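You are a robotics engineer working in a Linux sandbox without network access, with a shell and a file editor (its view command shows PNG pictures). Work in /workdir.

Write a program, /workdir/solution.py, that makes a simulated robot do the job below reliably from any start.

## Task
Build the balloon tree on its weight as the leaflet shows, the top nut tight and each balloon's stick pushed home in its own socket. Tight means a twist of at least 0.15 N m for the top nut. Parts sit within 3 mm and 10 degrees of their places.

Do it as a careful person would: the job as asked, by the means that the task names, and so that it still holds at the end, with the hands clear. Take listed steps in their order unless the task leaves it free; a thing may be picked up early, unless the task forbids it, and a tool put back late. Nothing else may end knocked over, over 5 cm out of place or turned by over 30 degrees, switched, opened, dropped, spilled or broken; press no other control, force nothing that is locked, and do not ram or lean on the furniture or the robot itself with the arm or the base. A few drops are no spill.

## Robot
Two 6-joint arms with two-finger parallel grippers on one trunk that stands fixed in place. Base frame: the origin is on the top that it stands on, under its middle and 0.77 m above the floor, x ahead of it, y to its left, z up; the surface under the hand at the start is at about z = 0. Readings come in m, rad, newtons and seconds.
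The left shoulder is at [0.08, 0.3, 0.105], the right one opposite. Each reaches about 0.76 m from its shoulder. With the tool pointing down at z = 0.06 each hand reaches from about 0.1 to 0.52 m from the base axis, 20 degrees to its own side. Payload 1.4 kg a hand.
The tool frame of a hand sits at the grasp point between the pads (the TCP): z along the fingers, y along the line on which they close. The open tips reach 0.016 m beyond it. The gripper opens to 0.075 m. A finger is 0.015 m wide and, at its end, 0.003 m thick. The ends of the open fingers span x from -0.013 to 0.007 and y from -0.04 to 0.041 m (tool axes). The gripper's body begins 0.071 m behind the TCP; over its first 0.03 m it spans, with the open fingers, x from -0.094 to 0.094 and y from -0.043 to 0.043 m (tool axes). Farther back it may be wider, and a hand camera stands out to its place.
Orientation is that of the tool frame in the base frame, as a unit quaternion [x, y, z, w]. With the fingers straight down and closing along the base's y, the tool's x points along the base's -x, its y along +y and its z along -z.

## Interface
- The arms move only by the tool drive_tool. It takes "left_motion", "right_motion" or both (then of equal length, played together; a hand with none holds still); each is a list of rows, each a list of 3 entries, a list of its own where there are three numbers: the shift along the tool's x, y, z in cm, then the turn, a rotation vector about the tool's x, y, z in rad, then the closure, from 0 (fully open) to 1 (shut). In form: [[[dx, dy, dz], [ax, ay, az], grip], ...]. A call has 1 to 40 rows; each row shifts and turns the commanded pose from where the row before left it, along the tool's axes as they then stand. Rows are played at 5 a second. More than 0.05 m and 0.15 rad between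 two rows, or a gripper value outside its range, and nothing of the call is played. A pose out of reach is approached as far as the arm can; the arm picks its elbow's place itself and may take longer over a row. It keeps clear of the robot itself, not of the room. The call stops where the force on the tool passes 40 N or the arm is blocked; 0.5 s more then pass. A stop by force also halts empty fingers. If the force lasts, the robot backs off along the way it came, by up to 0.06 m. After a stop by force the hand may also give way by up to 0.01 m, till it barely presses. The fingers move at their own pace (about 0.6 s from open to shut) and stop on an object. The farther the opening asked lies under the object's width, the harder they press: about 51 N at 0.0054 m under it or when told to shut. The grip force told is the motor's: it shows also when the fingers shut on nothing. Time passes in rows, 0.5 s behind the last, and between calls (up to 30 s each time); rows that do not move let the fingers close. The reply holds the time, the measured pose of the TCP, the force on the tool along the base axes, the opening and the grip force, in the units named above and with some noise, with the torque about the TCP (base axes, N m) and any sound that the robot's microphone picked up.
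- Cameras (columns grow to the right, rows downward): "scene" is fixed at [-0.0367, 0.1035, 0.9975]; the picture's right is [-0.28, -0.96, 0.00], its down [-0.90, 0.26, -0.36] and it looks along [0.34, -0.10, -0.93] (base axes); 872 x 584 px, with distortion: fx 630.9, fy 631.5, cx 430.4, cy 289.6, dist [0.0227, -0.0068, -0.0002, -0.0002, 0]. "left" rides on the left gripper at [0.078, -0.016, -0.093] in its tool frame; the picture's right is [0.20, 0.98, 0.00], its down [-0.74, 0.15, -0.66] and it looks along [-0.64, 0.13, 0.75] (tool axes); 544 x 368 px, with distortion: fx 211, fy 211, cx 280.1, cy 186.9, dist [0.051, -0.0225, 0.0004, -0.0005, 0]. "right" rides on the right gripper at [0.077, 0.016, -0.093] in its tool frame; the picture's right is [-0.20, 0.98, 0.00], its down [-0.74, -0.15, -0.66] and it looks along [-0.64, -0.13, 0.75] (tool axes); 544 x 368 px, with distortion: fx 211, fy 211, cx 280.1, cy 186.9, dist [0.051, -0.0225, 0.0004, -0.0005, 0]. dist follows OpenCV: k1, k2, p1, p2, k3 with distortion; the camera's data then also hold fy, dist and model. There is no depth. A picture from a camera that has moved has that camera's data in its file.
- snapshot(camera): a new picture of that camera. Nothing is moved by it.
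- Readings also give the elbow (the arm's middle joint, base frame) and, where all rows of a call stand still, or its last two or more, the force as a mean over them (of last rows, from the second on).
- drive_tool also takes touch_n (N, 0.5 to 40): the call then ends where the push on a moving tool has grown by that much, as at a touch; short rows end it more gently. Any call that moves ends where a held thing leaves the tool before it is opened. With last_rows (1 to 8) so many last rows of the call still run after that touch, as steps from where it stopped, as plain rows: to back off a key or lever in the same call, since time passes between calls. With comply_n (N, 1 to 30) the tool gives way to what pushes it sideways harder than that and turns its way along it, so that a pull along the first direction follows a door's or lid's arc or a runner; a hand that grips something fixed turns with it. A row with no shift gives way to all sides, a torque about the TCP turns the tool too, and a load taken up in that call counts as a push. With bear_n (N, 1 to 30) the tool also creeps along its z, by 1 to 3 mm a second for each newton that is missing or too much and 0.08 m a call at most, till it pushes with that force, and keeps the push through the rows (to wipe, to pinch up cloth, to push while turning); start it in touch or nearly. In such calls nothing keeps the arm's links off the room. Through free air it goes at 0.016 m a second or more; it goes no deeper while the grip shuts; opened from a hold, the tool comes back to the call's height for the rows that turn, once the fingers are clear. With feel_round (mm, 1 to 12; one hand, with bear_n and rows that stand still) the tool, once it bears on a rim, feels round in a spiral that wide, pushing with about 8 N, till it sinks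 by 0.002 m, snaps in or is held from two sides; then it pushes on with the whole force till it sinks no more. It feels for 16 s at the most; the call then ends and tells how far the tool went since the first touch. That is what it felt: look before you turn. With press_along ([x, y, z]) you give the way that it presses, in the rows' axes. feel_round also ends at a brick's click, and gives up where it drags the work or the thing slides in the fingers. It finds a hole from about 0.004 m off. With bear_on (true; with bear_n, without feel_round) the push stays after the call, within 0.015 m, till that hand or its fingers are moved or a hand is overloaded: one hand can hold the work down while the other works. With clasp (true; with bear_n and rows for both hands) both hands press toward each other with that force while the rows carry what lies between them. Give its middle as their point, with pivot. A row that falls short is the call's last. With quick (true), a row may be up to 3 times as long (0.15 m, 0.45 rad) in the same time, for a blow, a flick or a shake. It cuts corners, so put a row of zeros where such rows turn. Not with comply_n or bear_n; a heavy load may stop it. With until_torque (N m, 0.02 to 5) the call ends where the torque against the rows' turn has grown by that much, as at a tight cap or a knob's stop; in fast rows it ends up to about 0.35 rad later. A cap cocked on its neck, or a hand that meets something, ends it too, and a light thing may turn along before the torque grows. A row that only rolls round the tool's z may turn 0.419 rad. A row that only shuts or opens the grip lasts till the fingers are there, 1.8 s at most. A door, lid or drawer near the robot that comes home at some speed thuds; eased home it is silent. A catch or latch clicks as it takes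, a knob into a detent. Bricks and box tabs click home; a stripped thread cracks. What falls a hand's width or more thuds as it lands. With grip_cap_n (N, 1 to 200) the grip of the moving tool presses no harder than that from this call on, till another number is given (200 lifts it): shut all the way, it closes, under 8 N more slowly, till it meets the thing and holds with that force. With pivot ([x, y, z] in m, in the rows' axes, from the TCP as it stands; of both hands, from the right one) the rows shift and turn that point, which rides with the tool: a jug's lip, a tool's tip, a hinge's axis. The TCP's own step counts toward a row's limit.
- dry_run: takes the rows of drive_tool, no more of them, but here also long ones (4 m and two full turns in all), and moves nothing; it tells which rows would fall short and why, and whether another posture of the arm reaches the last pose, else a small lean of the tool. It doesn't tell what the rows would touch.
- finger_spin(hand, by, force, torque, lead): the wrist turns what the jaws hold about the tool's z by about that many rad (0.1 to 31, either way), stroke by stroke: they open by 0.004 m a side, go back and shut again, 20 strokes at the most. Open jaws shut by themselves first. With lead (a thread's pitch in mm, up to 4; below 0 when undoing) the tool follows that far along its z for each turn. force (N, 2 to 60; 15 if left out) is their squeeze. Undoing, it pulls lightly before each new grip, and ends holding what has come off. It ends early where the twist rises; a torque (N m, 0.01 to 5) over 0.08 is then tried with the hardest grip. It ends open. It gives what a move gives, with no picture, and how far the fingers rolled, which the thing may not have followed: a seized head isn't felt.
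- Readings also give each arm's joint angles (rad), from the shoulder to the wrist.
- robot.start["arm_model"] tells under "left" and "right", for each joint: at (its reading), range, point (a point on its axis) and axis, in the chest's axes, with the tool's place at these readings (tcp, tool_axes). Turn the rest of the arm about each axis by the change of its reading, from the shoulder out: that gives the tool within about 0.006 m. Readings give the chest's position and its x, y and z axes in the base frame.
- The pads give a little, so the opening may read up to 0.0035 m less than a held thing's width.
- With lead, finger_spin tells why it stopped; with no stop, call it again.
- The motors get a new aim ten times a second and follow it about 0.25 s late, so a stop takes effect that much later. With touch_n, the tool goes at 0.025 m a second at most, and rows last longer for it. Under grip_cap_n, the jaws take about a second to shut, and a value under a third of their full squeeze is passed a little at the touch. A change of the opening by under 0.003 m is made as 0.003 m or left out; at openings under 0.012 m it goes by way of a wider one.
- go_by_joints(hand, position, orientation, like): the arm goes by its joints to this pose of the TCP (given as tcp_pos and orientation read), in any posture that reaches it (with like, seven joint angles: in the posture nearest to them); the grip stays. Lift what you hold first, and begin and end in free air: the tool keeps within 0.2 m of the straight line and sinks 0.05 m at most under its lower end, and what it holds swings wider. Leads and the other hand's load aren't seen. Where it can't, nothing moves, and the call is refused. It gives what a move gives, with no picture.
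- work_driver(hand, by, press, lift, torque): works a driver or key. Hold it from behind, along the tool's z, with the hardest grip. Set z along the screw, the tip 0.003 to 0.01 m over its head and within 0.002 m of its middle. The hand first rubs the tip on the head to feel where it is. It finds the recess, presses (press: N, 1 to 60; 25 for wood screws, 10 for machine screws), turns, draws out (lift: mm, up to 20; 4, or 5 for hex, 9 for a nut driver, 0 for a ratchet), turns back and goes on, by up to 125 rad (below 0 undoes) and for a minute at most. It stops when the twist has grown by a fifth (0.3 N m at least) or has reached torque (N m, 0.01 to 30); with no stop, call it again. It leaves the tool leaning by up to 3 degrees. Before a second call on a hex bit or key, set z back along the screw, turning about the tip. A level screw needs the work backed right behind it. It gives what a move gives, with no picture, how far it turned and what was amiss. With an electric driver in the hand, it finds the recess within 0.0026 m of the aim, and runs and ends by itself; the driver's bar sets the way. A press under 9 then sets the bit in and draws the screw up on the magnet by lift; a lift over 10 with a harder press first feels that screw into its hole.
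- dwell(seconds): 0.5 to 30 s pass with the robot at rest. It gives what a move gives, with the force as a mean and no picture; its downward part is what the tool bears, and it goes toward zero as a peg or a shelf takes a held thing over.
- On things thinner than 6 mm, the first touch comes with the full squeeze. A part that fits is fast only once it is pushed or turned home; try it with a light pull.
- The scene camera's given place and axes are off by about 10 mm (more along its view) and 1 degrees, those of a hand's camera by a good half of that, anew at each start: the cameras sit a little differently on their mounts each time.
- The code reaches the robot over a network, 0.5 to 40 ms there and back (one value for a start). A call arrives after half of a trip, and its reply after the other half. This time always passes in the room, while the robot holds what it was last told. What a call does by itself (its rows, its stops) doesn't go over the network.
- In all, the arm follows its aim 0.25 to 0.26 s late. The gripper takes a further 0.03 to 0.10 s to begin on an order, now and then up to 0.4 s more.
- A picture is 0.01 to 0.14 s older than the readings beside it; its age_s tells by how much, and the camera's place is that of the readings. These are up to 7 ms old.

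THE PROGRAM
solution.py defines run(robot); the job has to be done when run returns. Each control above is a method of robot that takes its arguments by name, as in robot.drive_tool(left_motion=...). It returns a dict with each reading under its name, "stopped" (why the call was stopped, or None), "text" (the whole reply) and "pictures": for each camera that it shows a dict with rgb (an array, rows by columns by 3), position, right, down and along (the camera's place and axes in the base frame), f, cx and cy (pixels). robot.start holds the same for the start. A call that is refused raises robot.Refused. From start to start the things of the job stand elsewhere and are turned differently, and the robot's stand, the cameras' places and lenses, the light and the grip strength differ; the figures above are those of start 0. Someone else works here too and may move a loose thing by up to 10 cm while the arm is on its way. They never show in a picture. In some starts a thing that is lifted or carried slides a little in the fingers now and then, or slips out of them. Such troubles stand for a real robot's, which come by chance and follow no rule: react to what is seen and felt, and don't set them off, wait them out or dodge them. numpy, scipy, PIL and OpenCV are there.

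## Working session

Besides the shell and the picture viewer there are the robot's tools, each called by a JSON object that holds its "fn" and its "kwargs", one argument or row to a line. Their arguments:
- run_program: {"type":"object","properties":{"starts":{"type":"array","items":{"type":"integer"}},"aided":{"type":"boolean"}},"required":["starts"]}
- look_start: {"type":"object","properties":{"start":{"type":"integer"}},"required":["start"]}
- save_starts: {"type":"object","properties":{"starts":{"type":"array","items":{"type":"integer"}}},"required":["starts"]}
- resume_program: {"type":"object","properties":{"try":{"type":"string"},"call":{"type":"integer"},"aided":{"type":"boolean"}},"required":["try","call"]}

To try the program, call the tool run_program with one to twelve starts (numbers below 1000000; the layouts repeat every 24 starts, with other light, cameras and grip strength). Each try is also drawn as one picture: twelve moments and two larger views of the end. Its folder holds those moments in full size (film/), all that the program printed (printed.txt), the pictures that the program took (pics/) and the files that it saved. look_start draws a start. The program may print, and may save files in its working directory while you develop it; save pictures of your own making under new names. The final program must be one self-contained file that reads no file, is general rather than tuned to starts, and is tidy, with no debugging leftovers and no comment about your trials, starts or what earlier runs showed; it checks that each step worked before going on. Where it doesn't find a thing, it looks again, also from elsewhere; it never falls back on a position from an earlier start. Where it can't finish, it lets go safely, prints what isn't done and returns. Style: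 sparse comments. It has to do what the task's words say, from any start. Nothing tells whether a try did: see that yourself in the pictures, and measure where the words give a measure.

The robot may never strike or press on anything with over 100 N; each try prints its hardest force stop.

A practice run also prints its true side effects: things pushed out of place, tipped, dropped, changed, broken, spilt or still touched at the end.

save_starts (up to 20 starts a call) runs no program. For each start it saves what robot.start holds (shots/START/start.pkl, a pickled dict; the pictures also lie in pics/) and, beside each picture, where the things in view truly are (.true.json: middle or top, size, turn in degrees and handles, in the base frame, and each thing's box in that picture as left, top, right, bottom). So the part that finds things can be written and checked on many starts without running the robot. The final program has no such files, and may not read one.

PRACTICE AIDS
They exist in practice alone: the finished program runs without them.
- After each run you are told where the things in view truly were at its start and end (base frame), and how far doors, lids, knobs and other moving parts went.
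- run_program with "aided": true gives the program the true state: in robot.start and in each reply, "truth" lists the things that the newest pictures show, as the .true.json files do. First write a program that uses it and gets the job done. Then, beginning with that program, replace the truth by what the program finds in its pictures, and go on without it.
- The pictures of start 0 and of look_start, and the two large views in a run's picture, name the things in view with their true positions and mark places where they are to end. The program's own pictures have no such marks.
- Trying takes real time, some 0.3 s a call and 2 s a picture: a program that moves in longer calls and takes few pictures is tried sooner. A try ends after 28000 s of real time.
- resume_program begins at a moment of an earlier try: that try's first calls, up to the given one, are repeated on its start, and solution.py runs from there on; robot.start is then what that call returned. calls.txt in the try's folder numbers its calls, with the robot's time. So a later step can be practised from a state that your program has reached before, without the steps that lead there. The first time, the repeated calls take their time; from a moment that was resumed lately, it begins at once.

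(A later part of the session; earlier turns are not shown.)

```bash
                self.world.reset(weight, None, T, np.diag(np.square([0.008, 0.008, 0, 0, 0, 0.06])))
                if weight in self.study(shots, []) or weight.agreement < 0.3:
                    self.unknown = [(WEIGHT_ROOM, before)]
                    for hand in HANDS:
                        self.travel(hand, PARK)
                    continue
            self.unknown = []
            return differ('weight', before, weight.T, 0.015, 0.15)
        raise Setback('the weight cannot be found')

    def take_stock(self):
        """Check on all loose parts, and look for the missing ones."""
        shots = self.tour()
        for thing in self.study(shots, [thing for thing in self.parts() if thing.parent is None]):
            if thing.kind in NEEDED:
                self.lose(thing)
        self.gather(shots)
'''
s=s.replace("STAR = np.vstack","WEIGHT_ROOM = limb(drum(0.1, 0, 0.1, 0.13, 8))\nSTAR = np.vstack")
open(p,'w').write(s)
E
cat > src/k_job.py <<'E'


# ---------------------------------------------------------------- handling things

TIP = np.array([0.001, 0, 0.016])
GRIPPED = np.array([0.0015, 0.0005, 0.0015, 0.03, 0.07, 0.04])
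SLIDE = np.array([0.001, 0.0003, 0.001, 0.015, 0.04, 0.02])
NUDGED = np.diag(np.square([0.001, 0.001, 0, 0, 0, 0.012]))


def in_hand_doubt(T, sigma):
    """Covariance of a held thing's pose, from spreads along the tool's axes about the TCP."""
    A = adjoint(inv(T))
    return A @ np.diag(np.square(sigma)) @ A.T


class Handler(Watcher):
    """Takes things, carries them and lets them go."""

    def take_options(self, hand, thing):
        room = self.room(hand, (OTHER[hand], thing), laden=False)
        return rated(room, self.where(thing) @ symmetries(thing.kind), grasps(thing.kind), taking)

    def reach(self, hand, T, **options):
        self.travel(hand, self.room(hand).solve(T)[0], **options)

    def grip(self, hand, thing, grasp, S, cameras):
        """From in front of the thing: look, go in and shut the fingers. S is the symmetry under which the grasp is meant."""
        for back in (APPROACH / 2, 0):
            if thing in self.look(cameras, [thing]):
                thing.sure = False
                raise Setback('the %s is not where it was' % thing.kind)
            self.glide(hand, backed(self.where(thing) @ S @ grasp.G, back))
        self.servo(hand, self.where(thing) @ S @ grasp.G, within=0.0012, tries=2)
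        if not -0.0045 < self.set_gap(hand, 0) - grasp.width < 0.004:
            thing.sure = False
            self.set_gap(hand, grasp.opening)
            raise Setback('the fingers did not shut on the %s' % thing.kind)
        T = inv(self.tool(hand)) @ self.where(thing)
        spot = T @ S @ grasp.spot
        axis = spot[:3, 2] * [1, 0, 1]
        side = np.sign(spot[1, 1]) * EY if thing.shape.fold and grasp.name in ('body', 'rod') else spot[:3, 1]
        T = pose(frame(axis, np.cross(side, axis)), spot[:3, 3] * [1, 0, 1]) @ inv(spot) @ T
        self.world.reset(thing, hand, T, in_hand_doubt(T, GRIPPED))

    def take(self, hand, thing, grasp, T):
        S = inv(self.where(thing)) @ T
        self.make_room(hand, [tool for tool, _, _ in taking(T, grasp.G, grasp)])
        if self.room(hand, gap=grasp.opening).clearance(self.posture(hand))[0] < 0.005:
            self.travel(hand, PARK)
        self.set_gap(hand, grasp.opening)
        self.reach(hand, backed(T @ grasp.G, APPROACH))
        self.grip(hand, thing, grasp, S, [hand])

    def lift(self, hand):
        self.glide(hand, shifted(self.tool(hand), LIFT * EZ))
        self.check_load(hand, [hand])

    def check_load(self, hand, cameras):
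        """See how the thing lies in the fingers now."""
        thing = self.held(hand)
        if self.arms[hand].gap > 0.002:
            shots, before, fits = [self.snap(camera) for camera in cameras], self.world.memo(), []
            for scale in (1, 5):
                self.world.recall(before)
                self.world.loosen(thing, in_hand_doubt(thing.T, scale * SLIDE))
                lost = self.study(shots, [thing])
                fits.append((thing.agreement - 0.01 * scale, lost, self.world.memo()))
                if thing.agreement > 0.35 or thing.seen < 25:
                    break
            _, lost, memo = max(fits, key=lambda fit: fit[0])
            self.world.recall(memo)
            if self.weight in lost:
                raise Setback('the weight is not where it was')
            if thing not in lost:
                return
        thing.sure = False
        raise Setback('the %s is not in the fingers as it was' % thing.kind)

    def release(self, hand, gap, parent=None):
        self.play(hand, [self.arms[hand].q])
        self.world.attach(self.held(hand), parent, self.stances())
        self.set_gap(hand, gap)

    def retreat(self, hand, distance=APPROACH):
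        room, T = self.room(hand), self.tool(hand)
        ends = [backed(T, distance * share) for share in (1, 0.66, 0.4)]
        self.glide(hand, next((end for end in ends if room.solve(end)[1] > 0.02), ends[-1]))

    def relax(self, hand):
        """Take the commanded pose back to where the arm stands."""
        arm = self.arms[hand]
        q, T = arm.q, fk(hand, arm.q)
        self.call('go_by_joints', hand=hand, position=T[:3, 3].tolist(),
                  orientation=Rotation.from_matrix(T[:3, :3]).as_quat().tolist(), like=np.insert(q, 2, 0).tolist())
        arm.aim = q

    def holding(self, hand):
        """The grasp that the hand truly has."""
        return Grasp('held', np.eye(4), round(self.arms[hand].gap + 0.001, 4), 0, inv(self.held(hand).T))

    def meeting(self, thing, giver, first, second):
        """A pose of the thing in which it can pass from the giver's grasp to the other hand's, or None."""
        n, holds = 4000, {giver: first, OTHER[giver]: second}
        spots = RNG.uniform([0.2, -0.32, 0.08], [0.48, 0.32, 0.34], (n, 3))
        T = pose(attitudes_of_tool(giver, spots.mean(0), n), spots) @ inv(first.G)
        rooms = {hand: self.room(hand, (*HANDS, thing), g.opening, False) for hand, g in holds.items()}
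        for hand, g in holds.items():
            T = T[rooms[hand].solve(T @ g.G)[1] > 0.15]
        if not len(T):
            return None
        T, B = T[:250], shape_beads(thing.shape)
        ease = np.min([ease_of(rooms[hand], [(backed(T @ g.G, back), g.opening, 0.015) for back in (0, APPROACH)])
                       for hand, g in holds.items()], 0)
        ease[clearance_of(apply(T, B[:, :3]), B[:, 3], rooms[giver].bodies) < 0.025] = -1
        order = np.flatnonzero(ease > 0)
        for k in order[np.argsort(apply(T[order], heart_of(thing.kind)[None])[:, 0, 2] - ease[order])][:12]:
            at, off = ({hand: rooms[hand].solve(backed(T[k] @ g.G, back))[0] for hand, g in holds.items()} for back in (0, APPROACH))
            if min(rooms[hand].apart(mine[hand], rooms[OTHER[hand]], theirs[OTHER[hand]])
                   for hand in HANDS for mine, theirs in ((at, at), (at, off), (off, at))) > 0.03:
                return T[k]
        return None

    def passes(self, thing, giver, firsts, seconds, tries=10):
        """Yields (first, second, pose) for handovers from one of the giver's rated grasps to one of the other hand's."""
        turns = symmetries(thing.kind)
        pairs = [(a, b, S) for a in firsts for b in seconds for S in turns[::max(len(turns) // 8, 1)]]
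        pairs = [(a, b.turned(S), b) for a, b, S in (pairs[k] for k in RNG.permutation(len(pairs))[:900])]
        if not pairs:
            return
        room = hand_room(giver, [pair[:2] for pair in pairs])
        worth = np.array([firsts[a] + seconds[b] for a, _, b in pairs]) + 30 * np.minimum(room, 0.012) + 0.1 * RNG.random(len(pairs))
        for k in [k for k in np.argsort(-worth) if room[k] > 0.004][:tries]:
            T = self.meeting(thing, giver, *pairs[k][:2])
            if T is not None:
                yield pairs[k][0], pairs[k][1], T

    def hand_over(self, giver, grasp, T):
        thing, taker, opening = self.held(giver), OTHER[giver], self.holding(giver).opening
        self.make_room(giver, [T @ inv(thing.T)])
        self.reach(giver, T @ inv(thing.T))
        self.check_load(giver, [giver])
        self.set_gap(taker, grasp.opening)
        self.reach(taker, backed(self.where(thing) @ grasp.G, APPROACH))
        self.check_load(giver, HANDS)
        self.grip(taker, thing, grasp, np.eye(4), HANDS)
        self.set_gap(giver, opening)
        self.retreat(giver)
        self.check_load(taker, HANDS)

    def set_down(self, hand, keep_off=()):
        """Lay what the hand holds on a free part of the table, as low as it goes."""
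        thing, n = self.held(hand), 3000
        room = self.room(hand, (OTHER[hand],))
        spots = RNG.uniform([0.1, -0.58, 0], [0.56, 0.62, 0], (n, 3))
        tools = pose(attitudes_of_tool(hand, [0.35, 0.3 if hand == 'left' else -0.3, 0], n), spots)
        B = np.vstack([room.beads, tool_beads(hand, self.holding(hand).opening)])
        tools[:, 2, 3] = 0.002 - (apply(tools, B[:, :3])[..., 2] - B[:, 3]).min(1)
        tools = tools[np.all([room.solve(T)[1] > 0.1 for T in (tools, shifted(tools, LIFT * EZ), backed(tools, APPROACH))], 0)]
        heights = apply(tools @ thing.T, heart_of(thing.kind)[None])[:, 0, 2]
        for T in tools[np.argsort(heights)]:
            P = apply(T @ thing.T, shape_beads(thing.shape)[:, :3])
            if (clearance_of(P, 0, room.bodies + list(keep_off), False) > 0.035
                    and room.clearance(room.solve(shifted(T, 0.02 * EZ))[0])[0] > 0.02):
                self.make_room(hand, [T])
                self.reach(hand, shifted(T, LIFT * EZ))
                self.glide(hand, T, 0.004)
                self.release(hand, self.holding(hand).opening)
                self.retreat(hand)
                thing.sure = False
                return
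        raise Setback('there is no room to lay the %s down' % thing.kind)

    def brace_poses(self, hand, point, keep_off):
        """Poses, in the weight's frame, in which the shut fingertips stand on its deck; best first."""
        n, W = 12000, self.weight.T
        R = attitudes_of_tool(hand, W[:3, 3], n)
        R = R[R[:, 2, 2] < -0.5]
        spots = apply(W, np.c_[RNG.uniform(-1, 1, (len(R), 2)) * [0.056, 0.061], np.full(len(R), DECK)])
        tools = pose(R, spots - R @ TIP)[norm(spots - W[:3, 3]) > 0.055]
        room = self.room(hand, (OTHER[hand],), gap=0)
        room.bodies += keep_off
        ease = ease_of(room, [(shifted(tools, 0.012 * EZ), 0, 0.006), (shifted(backed(tools, 0.03), 0.012 * EZ), 0, 0.01)])
        x, y, z = apply(inv(tools @ self.world.mount[hand]), point[None])[:, 0].T
        worth = ease + 0.1 * ((np.abs(x) < z) & (y > -0.75 * z) & (y < 0.2 * z)) - 0.4 * tools[:, 2, 2]
        order = np.flatnonzero(ease > 0)
        return inv(W) @ tools[order[np.argsort(-worth[order])]]

    def brace(self, hand, G, force):
        """Hold the weight down with the fingertips."""
        self.set_gap(hand, 0.003)
        self.reach(hand, shifted(backed(self.weight.T @ G, 0.03), 0.012 * EZ))
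        self.look([hand])
        self.glide(hand, shifted(self.weight.T @ G, 0.012 * EZ))
        self.glide(hand, self.weight.T @ G, 0.003)
        self.lean(hand, -force * EZ)

    def lean(self, hand, force):
        """Build up a force at the tool, from where it stands."""
        arm = self.arms[hand]
        effort = force @ jacobian(hand, self.posture(hand))[:3]
        goal = arm.q + effort * (1 / STIFFNESS + np.r_[0, FLEX])
        return self.play(hand, np.linspace(arm.aim, goal, 2 + int(np.abs(goal - arm.aim).max() / 0.03))[1:])
E
cat > src/l_plan.py <<'E'


# ---------------------------------------------------------------- deciding what to do next

NUT_GRIP = 0.145


def eases(options):
    return {grasp: ease for grasp, (ease, _) in options.items()}


def over_nut(hand, W, rolls, tilt=0.0):
    """Tool poses that hold the nut from above, rolled clockwise by these angles."""
    spot = apply(W, [[0, 0, NUT_GRIP]])
    outward = heading(spot - BASE * [1, -1 if hand == 'left' else 1, 1])
    return pose(rz(outward) @ ry(PI - tilt) @ rz(rolls), spot)


def footprint_room(Ws, bodies):
    edge = np.linspace(-1, 1, 9)
    P = np.vstack([brick(0.065 * xs, 0.07 * ys, (0.008, 0.03)) for xs, ys in ((edge, edge[::8]), (edge[::8], edge), (edge[2::4], edge[2::4]))])
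    return clearance_of(apply(Ws, P), 0, bodies, False)


class Planner(Handler):

    def __init__(self, robot):
        super().__init__(robot)
        self.placed, self.any_spin, self.crowding = {}, False, {}

    def open_places(self):
        """The places of the first step of the leaflet that isn't done."""
        rest = [place for place in PLACES if place not in self.placed]
        return [place for place in rest if place.step == rest[0].step]

    def site(self, place):
        """Where a place truly is."""
        if place.host in self.placed:
            return self.where(self.placed[place.host]) @ inv(place.host.T) @ place.T
        return self.weight.T @ place.T

    def put_options(self, hand, place, candidates, but=(), leeway=0.0, filled=()):
        room = self.room(hand, (OTHER[hand], *but), laden=False)
        room.bodies += [(SHAPES[other.kind], self.site(other)) for other in filled]
        poses = self.site(place) @ symmetries(place.kind, self.any_spin and place.kind in BALLOONS)
        if place.kind in BALLOONS:
            others = [(t.shape, self.where(t)) for t in self.parts(BALLOONS) if t not in but and t.parent not in HANDS] + FIXTURES
            P = shape_beads(SHAPES[place.kind])[:, :3]
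            poses = poses[np.all([clearance_of(apply(raised(poses, up), P), 0, others) > need - leeway
                                  for up, need in ((0, 0.001), (place.depth + HOVER, 0.006))], 0)]
        return rated(room, poses, candidates, place.putting, leeway) if len(poses) and candidates else {}

    def way(self, place, thing, starts, hops, ends):
        """How to get to the place from one of each hand's rated grasps by so many handovers: (worth, hand, grasp, handover)."""
        if hops == 0:
            leeway = 0.003 if thing.parent else 0
            return [(starts[hand][grasp] + ease, hand, grasp, None) for hand in starts
                    for grasp, ease in eases(self.put_options(hand, place, list(starts[hand]), (thing,), leeway)).items()]
        every = {grasp: grasp.merit for grasp in grasps(thing.kind)}
        if hops == 1:
            ends[place, thing] = {hand: eases(self.put_options(hand, place, list(every), (thing,))) for hand in HANDS}
        else:
            ends[place, thing] = {OTHER[hand]: {first: first.merit for first, _, _ in self.passes(
                thing, OTHER[hand], every, ends[place, thing][hand], 24)} for hand in starts}
        return [(starts[hand][first], hand, first, (second, T)) for hand in starts
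                for first, second, T in islice(self.passes(thing, hand, starts[hand], ends[place, thing][OTHER[hand]]), 1)]

    def by_urgency(self, places):
        """The places in groups; those that their neighbours would close in come first."""
        if len(places) < 2 or places[0].kind not in BALLOONS:
            return [places]
        key = tuple(places)
        if key not in self.crowding:
            loose = [thing for thing in self.parts({place.kind for place in places}) if thing.parent is not self.weight]
            self.crowding = {key: {place: sum(max(ease - grasp.merit, 0) for hand in HANDS for grasp, ease in eases(self.put_options(
                hand, place, grasps(place.kind), loose, filled=[other for other in places if other is not place])).items())
                for place in places}}
        room = self.crowding[key]
        return [[place] for place in sorted(places, key=room.get) if room[place] < 2.5] + [[place for place in places if room[place] >= 2.5]]

    def choose(self, places, things):
        """The next thing to move: (place, thing, hand, grasp, pose to take it at, handover), or None."""
        options = {thing: {thing.parent: {self.holding(thing.parent): (0, None)}} if thing.parent else
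                   {hand: self.take_options(hand, thing) for hand in HANDS} for thing in things}
        starts = {thing: {hand: eases(own) for hand, own in options[thing].items() if own} for thing in things}
        self.any_spin = False
        groups = self.by_urgency(places)
        for self.any_spin in (False, True)[:1 + (places[0].kind in BALLOONS)]:
            for group in groups:
                ends = {}
                for hops in range(3):
                    plans = [(*plan, place, thing) for place in group for thing in things if thing.kind == place.kind and starts[thing]
                             for plan in self.way(place, thing, starts[thing], hops, ends)]
                    if plans:
                        _, hand, grasp, handover, place, thing = max(plans, key=lambda plan: plan[0])
                        return place, thing, hand, grasp, options[thing][hand][grasp][1], handover
        return None

    def best_stand(self):
        """Where the weight should stand so that the arms reach all places."""
        W = self.weight.T
        grid = brick(np.arange(0.18, 0.33, 0.02), np.arange(-0.1, 0.11, 0.02), np.arange(24) * PI / 12)
        around = self.bodies((*HANDS, *self.tree()))
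        Ws = pose(rz(grid[:, 2]), grid * [1, 1, 0])
        Ws = np.concatenate([[W], Ws[footprint_room(Ws, around + FIXTURES) > 0.012]])
        rooms = {hand: Room(hand, self.world, [], WIDE) for hand in HANDS}
        nut = np.max([rooms[hand].solve(over_nut(hand, Ws, np.array([-1.5, 0, 1.5])))[1].min(1) for hand in HANDS], 0)
        turn = np.abs(wrap(heading(Ws[:, :3, 0]) - heading(W[:3, 0])))
        worth = 4 * np.minimum(nut - 0.06, 0) - 0.06 * turn - 0.2 * norm(Ws[:, :3, 3] - W[:3, 3])
        cases = []
        for place in PLACES[::-1]:
            earlier = [other for other in PLACES if other.step < place.step]
            mates = [other for other in PLACES if other.step == place.step and other is not place]
            cases.append([(place, filled, place.access(filled), toll) for filled, toll in ((earlier + mates, 0), (earlier, 0.5))[:1 + (place.step > 6)]])

        def reach(case, Ws):
            place, _, pairs, toll = case
            tools = np.array([[raised(T, up) @ grasp.G for up in (0, place.depth + HOVER)] for grasp, T in pairs])
            margins = np.hstack([room.solve(Ws[:, None, None] @ tools)[1].min(2) for room in rooms.values()])
            return np.clip(np.sort(margins, 1)[:, -4:].mean(1) - 0.1, -0.2, 0.2) * (1 - toll) - 0.05 * toll

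        rough = worth.copy()
        for k, variants in enumerate(cases):
            alive = np.argsort(-rough)[:max(900 >> k // 2, 120)]
            rough[np.setdiff1d(np.arange(len(Ws)), alive)] = -99
            gain = np.max([reach(case, Ws[alive]) for case in variants if case[2]], 0)
            rough[alive] += gain + 3 * np.minimum(gain - 0.05, 0)

        def ease(case, W):
            place, filled, pairs, toll = case
            bodies = [(SHAPES['weight'], W)] + [(shape, W @ T) for shape, T in (other.body for other in filled)]
            bodies += self.bodies((*HANDS, *self.tree(), *self.parts({other.kind for other in PLACES if other.step <= place.step})))
            found = [0, 0]
            for width in {grasp.width for grasp, _ in pairs}:
                group = [pair for pair in pairs if pair[0].width == width]
                stages = place.putting(W @ np.array([T for _, T in group]), np.array([grasp.G for grasp, _ in group]), group[0][0])
                for hand in HANDS:
                    found += list(ease_of(Room(hand, self.world, bodies, WIDE), stages))
            return np.mean(sorted(found)[-2:]) * (1 - toll)

        def free_way(goal):
            room = footprint_room(np.array([blend(W, goal, s) for s in np.linspace(0, 1, 12)]), around)
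            return room.min() > min(room[0] - 0.002, 0.008)

        best = []
        for k in [0] + list(islice((k for k in np.argsort(-rough) if k and free_way(Ws[k])), 10)):
            each = [max(ease(case, Ws[k]) for case in variants) for variants in cases]
            best.append((worth[k] + min(each) + np.mean(each) + 0.05 * (k == 0), k, each))
        self.debug = best, Ws, nut
        return Ws[max(best)[1]]
E
rm src/l_build.py
cat > src/m_build.py <<'E'


# ---------------------------------------------------------------- building the tree

SEATED_ON = np.diag(np.square([0.0005, 0.0005, 0.002, 0.02, 0.02, 0.05]))
STROKE = 1.7


class Builder(Planner):

    def __init__(self, robot):
        super().__init__(robot)
        self.stood = self.tight = False

    def stand_weight(self):
        """Drag the weight by its rod to where the tree can be built."""
        weight, goal = self.weight, self.best_stand()
        parts = [(thing.shape, thing.T) for thing in self.tree() if thing is not weight]
        free = [g for g in grasps('weight') for B in [tool_beads('left', g.opening)]
                if clearance_of(apply(g.G, B[:, :3]), B[:, 3], parts) > 0.003]
        for _ in range(5):
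            W, options = weight.T, []
            if not free or not differ('weight', W, goal, 0.008, 0.07):
                break
            for share in (1, 0.8, 0.6, 0.45, 0.3):
                way = [blend(W, goal, s) for s in np.linspace(0, share, 6)]

                def dragging(T, G, grasp):
                    return taking(T, G, grasp)[:3] + [(at @ G, grasp.opening, 0.008) for at in way[1:]] + [
                        (backed(way[-1] @ G, 0.03), grasp.opening, 0.008)]

                options = [(ease - 3 * grasp.spot[2, 3], hand, grasp) for hand in HANDS for grasp, ease in eases(rated(
                    self.room(hand, (OTHER[hand], weight)), W[None], free, dragging)).items()]
                if options:
                    break
            if not options:
                break
            _, hand, grasp = max(options, key=lambda option: option[0])
            self.make_room(hand, [at @ grasp.G for at in way])
            self.take(hand, weight, grasp, W)
            try:
                self.glide(hand, way[-1] @ inv(weight.T), 0.004, force=4 * EZ, about=weight.T)
            finally:
                self.release(hand, grasp.opening)
                T = pose(rz(heading(weight.T[:3, 0])), apply(weight.T, grasp.spot[:3, 3]) * [1, 1, 0])
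                self.world.reset(weight, None, T, np.diag(np.square([0.005, 0.005, 0, 0, 0, 0.06])))
            self.retreat(hand)
            self.look([hand, 'scene'])
        self.stood = True

    def offset(self, thing, place, S):
        """How far the thing's lower end lies beside its way in, and how far above its seat."""
        D = inv(self.site(place) @ S) @ self.where(thing)
        bottom = thing.shape.corners[:, 2].min()
        return norm(apply(D, [0, 0, bottom])[:2]), D[2, 3]

    def line_up(self, hand, place, S, cameras):
        """Bring the thing to just over its place."""
        thing = self.held(hand)
        tip = [0, 0, thing.shape.corners[:, 2].min()]
        for attempt, up in enumerate((0.005, 0.003, 0.003)):
            if attempt == 2 and self.offset(thing, place, S)[0] < 0.001:
                break
            goal = raised(self.site(place) @ S, place.depth + up)
            if attempt == 0:
                self.glide(hand, goal @ inv(thing.T), 0.004)
            self.servo(hand, goal @ inv(thing.T), apply(thing.T, tip), goal[:3, 2], 0.0007, 0.012, 4)
            if thing in self.look(cameras, [thing]):
                raise Setback('the %s is not in the fingers as it was' % thing.kind)

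    def sink(self, hand, place, S, up):
        """Lower the thing along its way to so far above its seat, jiggling it if it catches."""
        thing, seat = self.held(hand), self.site(place) @ S
        self.glide(hand, raised(seat, up - 0.001) @ inv(thing.T), 0.002 if up > place.depth - 0.02 else 0.005)
        for reach in (0.001, 0.0016, 0.0022, None):
            height = self.offset(thing, place, S)[1]
            if height < up + 0.002 or not reach:
                return height < up + 0.002
            a = np.arange(1, 21) * PI / 5
            shifts = np.c_[np.cos(a), np.sin(a), 0 * a] * (reach * np.minimum(np.minimum(a, a[-1] - a) / 1.5, 1))[:, None]
            path = raised(seat, height - 0.006) @ pose(rz(30 * reach * np.sin(0.75 * a)), shifts) @ inv(thing.T)
            self.follow(hand, self.room(hand).solve(path)[0])
            self.glide(hand, raised(seat, max(up - 0.001, height - 0.012)) @ inv(thing.T), 0.002)

    def slide_home(self, hand, place, S, cameras):
        thing = self.held(hand)
        for up in sorted({max(place.depth - down, place.rest) for down in (0.008, 0.018, 1)}, reverse=True):
            if not self.sink(hand, place, S, up):
                return False
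            if up == place.rest and place is not TOP_NUT:
                seat = self.site(place) @ S
                self.glide(hand, raised(seat, -0.002) @ inv(thing.T), force=-4 * seat[:3, 2])
                self.play(hand, [self.arms[hand].q])
            if up == place.rest or thing.kind in BALLOONS:
                self.world.loosen(self.weight, NUDGED)
                self.check_load(hand, cameras)
                beside, height = self.offset(thing, place, S)
                if beside > 0.003 or height > up + 0.002:
                    return False
        return True

    def put(self, hand, place):
        thing, other, grasp = self.held(hand), OTHER[hand], self.holding(hand)
        T = self.put_options(hand, place, [grasp], leeway=0.003)[grasp][1]
        S, tools = inv(self.site(place)) @ T, [stage[0] for stage in place.putting(T, grasp.G, grasp)]
        self.make_room(hand, tools)
        self.reach(hand, tools[2])
        room = self.room(hand)
        sweep = [body for tool in tools for body in arm_bodies(room.stand @ links(hand, room.solve(tool)[0]), grasp.opening)]
        mouth = apply(raised(T, place.depth), [0, 0, thing.shape.corners[:, 2].min()])
        cameras = HANDS if self.observe(other, mouth, [self.eye(hand)], sweep + [(thing.shape, T)]) else [hand]
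        self.world.loosen(self.weight, NUDGED)
        self.check_load(hand, cameras)
        for _ in range(3):
            grasp = self.holding(hand)
            if not self.put_options(hand, place, [grasp], leeway=0.005):
                raise Setback('the %s has slid in the fingers' % thing.kind)
            self.line_up(hand, place, S, cameras)
            if self.slide_home(hand, place, S, cameras):
                break
            self.glide(hand, raised(self.site(place) @ S, place.depth + HOVER) @ inv(thing.T), 0.004)
            self.world.loosen(self.weight, 4 * NUDGED)
            self.check_load(hand, cameras)
        else:
            raise Setback('the %s does not go in' % place.name)
        seat = inv(self.weight.T) @ raised(self.site(place) @ (S if thing.kind in BALLOONS else np.eye(4)), place.rest)
        self.release(hand, grasp.width + 0.008)
        self.world.reset(thing, self.weight, seat, SEATED_ON)
        self.placed[place] = thing
        self.retreat(hand, 0.03)
        self.world.loosen(self.weight, NUDGED)
        self.look(cameras, [thing])

    def turn_nut(self, hand, tilt, roll, **options):
        """Roll the hand about the nut; gives the twist that the wrist reads at the end."""
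        here = over_nut(hand, self.weight.T, np.zeros(1), tilt)[0]
        start = heading(here[:3, :3].T @ self.tool(hand)[:3, 0])
        rolls = np.linspace(start, roll, int(abs(roll - start) / 0.12) + 2)[1:]
        reading = self.follow(hand, self.room(hand).solve(over_nut(hand, self.weight.T, rolls, tilt))[0], **options)
        if reading['stopped']:
            raise Setback('the %s hand was held up at the nut' % hand)
        return reading[hand + '_wrist_torque'][2]

    def tighten(self, hand, idle):
        """Wind the arm up against the nut; true if the nut bears the twist."""
        arm = self.arms[hand]
        self.set_gap(hand, 0, grip_cap_n=40)
        step, borne = np.linalg.solve(jacobian(hand, self.posture(hand)), [0, 0, 0, 0, 0, -0.02]), []
        for _ in range(16):
            borne.append(self.play(hand, [arm.aim + step])[hand + '_wrist_torque'][2] - idle)
            if len(borne) > 1 and min(borne[-2:]) > 0.24:
                break
        self.play(hand, [arm.q])
        return min(borne[-2:]) > 0.24

    def screw_nut(self):
        nut, W, rolls = self.placed[TOP_NUT], self.weight.T, np.linspace(-STROKE, STROKE + 0.3, 9)
        rooms = {hand: self.room(hand, (OTHER[hand], nut), 0.04) for hand in HANDS}
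        for tilt, hand in ((tilt, hand) for tilt in np.arange(0, 0.16, 0.02) for hand in HANDS):
            q, margin = rooms[hand].solve(over_nut(hand, W, rolls, tilt))
            if margin.min() > 0.02 and rooms[hand].clearance(q).min() > 0:
                sweep = [body for at in q for body in arm_bodies(rooms[hand].stand @ links(hand, at), 0.04)]
                braces = self.brace_poses(OTHER[hand], self.where(nut)[:3, 3], sweep)
                if len(braces):
                    break
        else:
            raise Setback('the nut cannot be turned here')
        other = OTHER[hand]
        self.travel(hand, PARK)
        try:
            self.brace(other, braces[0], 12)
            self.set_gap(hand, 0.04)
            self.reach(hand, shifted(over_nut(hand, W, np.zeros(1), tilt + 0.2)[0], 0.035 * EZ))
            self.look([hand])
            self.glide(hand, over_nut(hand, self.weight.T, np.zeros(1), tilt)[0], 0.004)
            self.tight = self.run_nut(hand, tilt)
        finally:
            self.set_gap(hand, 0.04, grip_cap_n=200)
            self.lean(other, np.zeros(3))
        self.turn_nut(hand, tilt, 0)
        self.glide(hand, shifted(over_nut(hand, self.weight.T, np.zeros(1), tilt + 0.2)[0], 0.035 * EZ))
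        self.glide(other, shifted(self.tool(other), 0.012 * EZ))
        self.retreat(other, 0.03)
        for thing in self.parts(SOCKETS):
            self.world.loosen(thing, np.diag(np.square([0, 0, 0, 0, 0, 0.06])))
        self.world.loosen(nut, SEATED_ON)
        self.look(HANDS)
        self.tight &= self.offset(nut, TOP_NUT, np.eye(4))[1] < 0.003
        if not self.tight:
            raise Setback('the nut is not tight')

    def run_nut(self, hand, tilt):
        """Screw the nut down stroke by stroke, with a grip that slips before the thread is overloaded."""
        nut, idle = self.placed[TOP_NUT], [0.1]
        for _ in range(20):
            self.turn_nut(hand, tilt, -STROKE)
            self.servo(hand, over_nut(hand, self.weight.T, np.array([-STROKE]), tilt)[0], within=0.001, tries=2)
            if abs(self.set_gap(hand, 0, grip_cap_n=20) - 0.025) > 0.003:
                raise Setback('the fingers did not shut on the nut')
            for roll in np.linspace(-STROKE, STROKE, 2 if nut.T[2, 3] > TOP_NUT.T[2, 3] + 0.003 else 5)[1:]:
                twist_read = self.turn_nut(hand, tilt, roll)
                if twist_read < np.median(idle) + 0.08:
                    idle.append(twist_read)
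                elif self.tighten(hand, np.median(idle)):
                    nut.T = pose(nut.T[:3, :3], TOP_NUT.T[:3, 3])
                    return True
                else:
                    break
            self.set_gap(hand, 0.04)
            nut.T = shifted(nut.T, -min(0.0006, nut.T[2, 3] - TOP_NUT.T[2, 3]) * EZ)
        return False

    def advance(self):
        """Do the next thing that the leaflet asks for."""
        held = [thing for thing in self.parts() if thing.parent in HANDS]
        if not self.stood and not held:
            return self.stand_weight()
        if TOP_NUT in self.placed and not self.tight:
            return self.screw_nut()
        places = self.open_places()
        things = held or [thing for thing in self.parts({place.kind for place in places}) if thing.parent is None]
        unsure = [thing for thing in things if not thing.sure and not held]
        if unsure:
            return self.examine(unsure[0])
        plan = self.choose(places, things)
        if not plan:
            raise Setback('no way was found to bring the %s in' % ' or the '.join(place.name for place in places))
        place, thing, hand, grasp, T, handover = plan
        if not held:
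            self.take(hand, thing, grasp, T)
            self.lift(hand)
        elif handover:
            self.hand_over(hand, *handover)
        else:
            self.put(hand, place)
E
python - <<'E'
p='/workdir/src/h_arms.py'; s=open(p).read()
s=s.replace('''    def glide(self, hand, goal, step=0.008, **options):
        """Take the tool straight to a pose."""''','''    def glide(self, hand, goal, step=0.008, about=np.eye(4), **options):
        """Take the tool to a pose; the frame that it turns about, given in its own, goes straight."""''')
s=s.replace("np.array([blend(start, goal, k / n) for k in range(1, n + 1)]))","np.array([blend(start @ about, goal @ about, k / n) for k in range(1, n + 1)]) @ inv(about))")
open(p,'w').write(s)
E
cat > t40.py <<'E'
from x import *
from off import load
def mk(run):
    start,shots=load(run); job=Builder.__new__(Builder)
    class R: pass
    r=R(); r.start=pickle.load(open('runs/%s/data.pkl'%run,'rb'))['start']; r.start['pictures']=start['pictures']
    job.__init__(r); job.gains=read_table(job.world,shots); job.block,job.board,job.weight,job.leaflet=job.world.things
    for a in job.arms.values(): a.q=a.aim=PARK
    job.gather(shots); job.robot=None; pickle.dump((0,job),open('runs/%s/survey.pkl'%run,'wb'))
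for s in sys.argv[1:]:
    run='010_start'+s
    if not os.path.exists('runs/%s/survey.pkl'%run): mk(run)
    job=offline(run,'survey'); t0=time.time(); W=job.best_stand(); best,Ws,nut=job.debug
    print(s,'%.1fs'%(time.time()-t0),'board y %.2f'%job.board.T[1,3],job.missing())
    for sc,k,each in [best[0]]+sorted(best)[::-1][:3]: print('  %.2f'%sc,Ws[k][:2,3].round(2),int(np.degrees(heading(Ws[k][:3,0]))),'nut %.2f'%nut[k],np.round(each[::-1],2))
E
(python t40.py 0 1 2 > /tmp/a.txt 2>&1 &  python t40.py 3 6 7 > /tmp/b.txt 2>&1; wait); cat /tmp/a.txt /tmp/b.txt
```

```text
0 11.7s board y -0.21 {}
  -2.94 [ 0.35 -0.  ] 21 nut -1.00 [0.68 0.59 0.91 0.73 0.91 0.89 0.84 0.78 0.91 0.91 0.91 0.91 0.45]
  1.19 [ 0.22 -0.02] -15 nut 0.06 [0.56 0.51 0.86 0.68 0.83 0.86 0.59 0.63 0.81 0.91 0.85 0.69 0.91]
  1.18 [ 0.22 -0.02] -30 nut 0.06 [0.56 0.51 0.84 0.73 0.91 0.85 0.84 0.49 0.9  0.91 0.88 0.65 0.88]
  1.16 [ 0.2  -0.02] -30 nut 0.08 [0.53 0.5  0.84 0.73 0.91 0.85 0.86 0.49 0.9  0.91 0.85 0.6  0.83]
1 12.7s board y -0.16 {}
  0.97 [0.24 0.04] 20 nut 0.00 [0.37 0.59 0.89 0.66 0.91 0.9  0.76 0.8  0.91 0.89 0.71 0.87 0.83]
  1.16 [0.28 0.08] 14 nut 0.01 [0.57 0.59 0.89 0.67 0.91 0.9  0.75 0.83 0.9  0.91 0.7  0.91 0.83]
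  1.13 [0.26 0.06] 0 nut 0.01 [0.62 0.6  0.89 0.58 0.91 0.88 0.64 0.82 0.64 0.91 0.7  0.91 0.91]
  1.12 [0.26 0.06] 14 nut 0.01 [0.54 0.61 0.89 0.63 0.91 0.88 0.75 0.81 0.9  0.91 0.72 0.91 0.87]
2 10.9s board y -0.22 {}
  1.26 [0.25 0.03] -8 nut 0.03 [0.65 0.61 0.88 0.74 0.91 0.91 0.63 0.56 0.75 0.91 0.78 0.91 0.91]
  1.26 [0.25 0.03] -8 nut 0.03 [0.65 0.61 0.88 0.74 0.91 0.91 0.63 0.56 0.75 0.91 0.78 0.91 0.91]
  1.24 [0.2  0.02] 29 nut 0.06 [0.55 0.56 0.78 0.72 0.87 0.91 0.83 0.7  0.77 0.82 0.6  0.83 0.72]
  1.23 [0.26 0.04] 0 nut 0.04 [0.66 0.56 0.88 0.74 0.91 0.91 0.63 0.68 0.64 0.91 0.75 0.9  0.91]
3 11.6s board y -0.22 {}
  -3.19 [ 0.37 -0.  ] -166 nut -1.00 [0.76 0.23 0.91 0.71 0.91 0.91 0.79 0.91 0.74 0.91 0.45 0.91 0.91]
  1.16 [ 0.24 -0.02] -30 nut 0.07 [0.62 0.53 0.88 0.74 0.91 0.91 0.84 0.66 0.85 0.9  0.88 0.72 0.9 ]
  1.12 [ 0.24 -0.02] 150 nut 0.07 [0.66 0.42 0.86 0.74 0.91 0.91 0.84 0.87 0.51 0.72 0.9  0.9  0.87]
  1.12 [ 0.24 -0.02] -150 nut 0.07 [0.66 0.49 0.91 0.72 0.91 0.91 0.86 0.79 0.6  0.81 0.45 0.91 0.43]
6 12.3s board y -0.22 {}
  0.74 [ 0.28 -0.03] 70 nut -0.02 [0.56 0.43 0.9  0.69 0.91 0.91 0.87 0.63 0.83 0.91 0.45 0.32 0.42]
  1.06 [ 0.26 -0.02] -30 nut 0.01 [0.61 0.58 0.91 0.72 0.91 0.9  0.84 0.67 0.84 0.88 0.89 0.78 0.9 ]
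  1.00 [ 0.24 -0.02] 29 nut 0.03 [0.6  0.56 0.91 0.69 0.91 0.91 0.85 0.54 0.87 0.91 0.44 0.79 0.45]
  0.95 [ 0.28 -0.02] -30 nut -0.02 [0.59 0.6  0.91 0.72 0.91 0.89 0.85 0.64 0.91 0.88 0.88 0.84 0.91]
7 11.5s board y -0.23 {}
  0.33 [0.27 0.  ] -119 nut -0.04 [0.64 0.   0.89 0.73 0.91 0.91 0.88 0.88 0.45 0.8  0.43 0.85 0.37]
  0.55 [0.22 0.04] -90 nut 0.07 [0.58 0.47 0.87 0.65 0.91 0.89 0.91 0.91 0.68 0.54 0.35 0.   0.  ]
  0.53 [0.24 0.04] -90 nut 0.06 [0.57 0.38 0.89 0.67 0.91 0.89 0.91 0.91 0.68 0.34 0.35 0.   0.15]
  0.52 [0.2  0.02] -105 nut 0.06 [0.3  0.19 0.88 0.68 0.91 0.89 0.88 0.86 0.45 0.72 0.42 0.   0.  ]
```

```bash
cd /workdir; ls; wc -l src/*.py
```

```text
__pycache__
armarm.pkl
armarm2.pkl
cams.pkl
colours.pkl
dev.py
dim.json
exp0.py
exp1.py
exp2.py
exp3.py
exp4.py
mont.py
nutfaces.pkl
off.py
old
pics
runs
shots
sol.py
solution.py
src
start0
t13.py
t15.py
t20.py
t21.py
t22.py
t23.py
t24.py
t25.py
t26.py
t27.py
t28.py
t29.py
t30.py
t31.py
t32.py
t33.py
t34.py
t35.py
t36.py
t37.py
t38.py
t39.py
t40.py
truth.py
v
vw.py
wpose.pkl
x.py
   176 src/a_geom.py
    43 src/b0_paint.py
   140 src/b1_shape.py
   153 src/c_models.py
   162 src/d_sight.py
   208 src/e_world.py
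   299 src/f_find.py
   159 src/g_room.py
   216 src/h_arms.py
   162 src/i_plan.py
   214 src/j_watch.py
   203 src/k_job.py
   150 src/l_plan.py
   235 src/m_build.py
  2520 total
```

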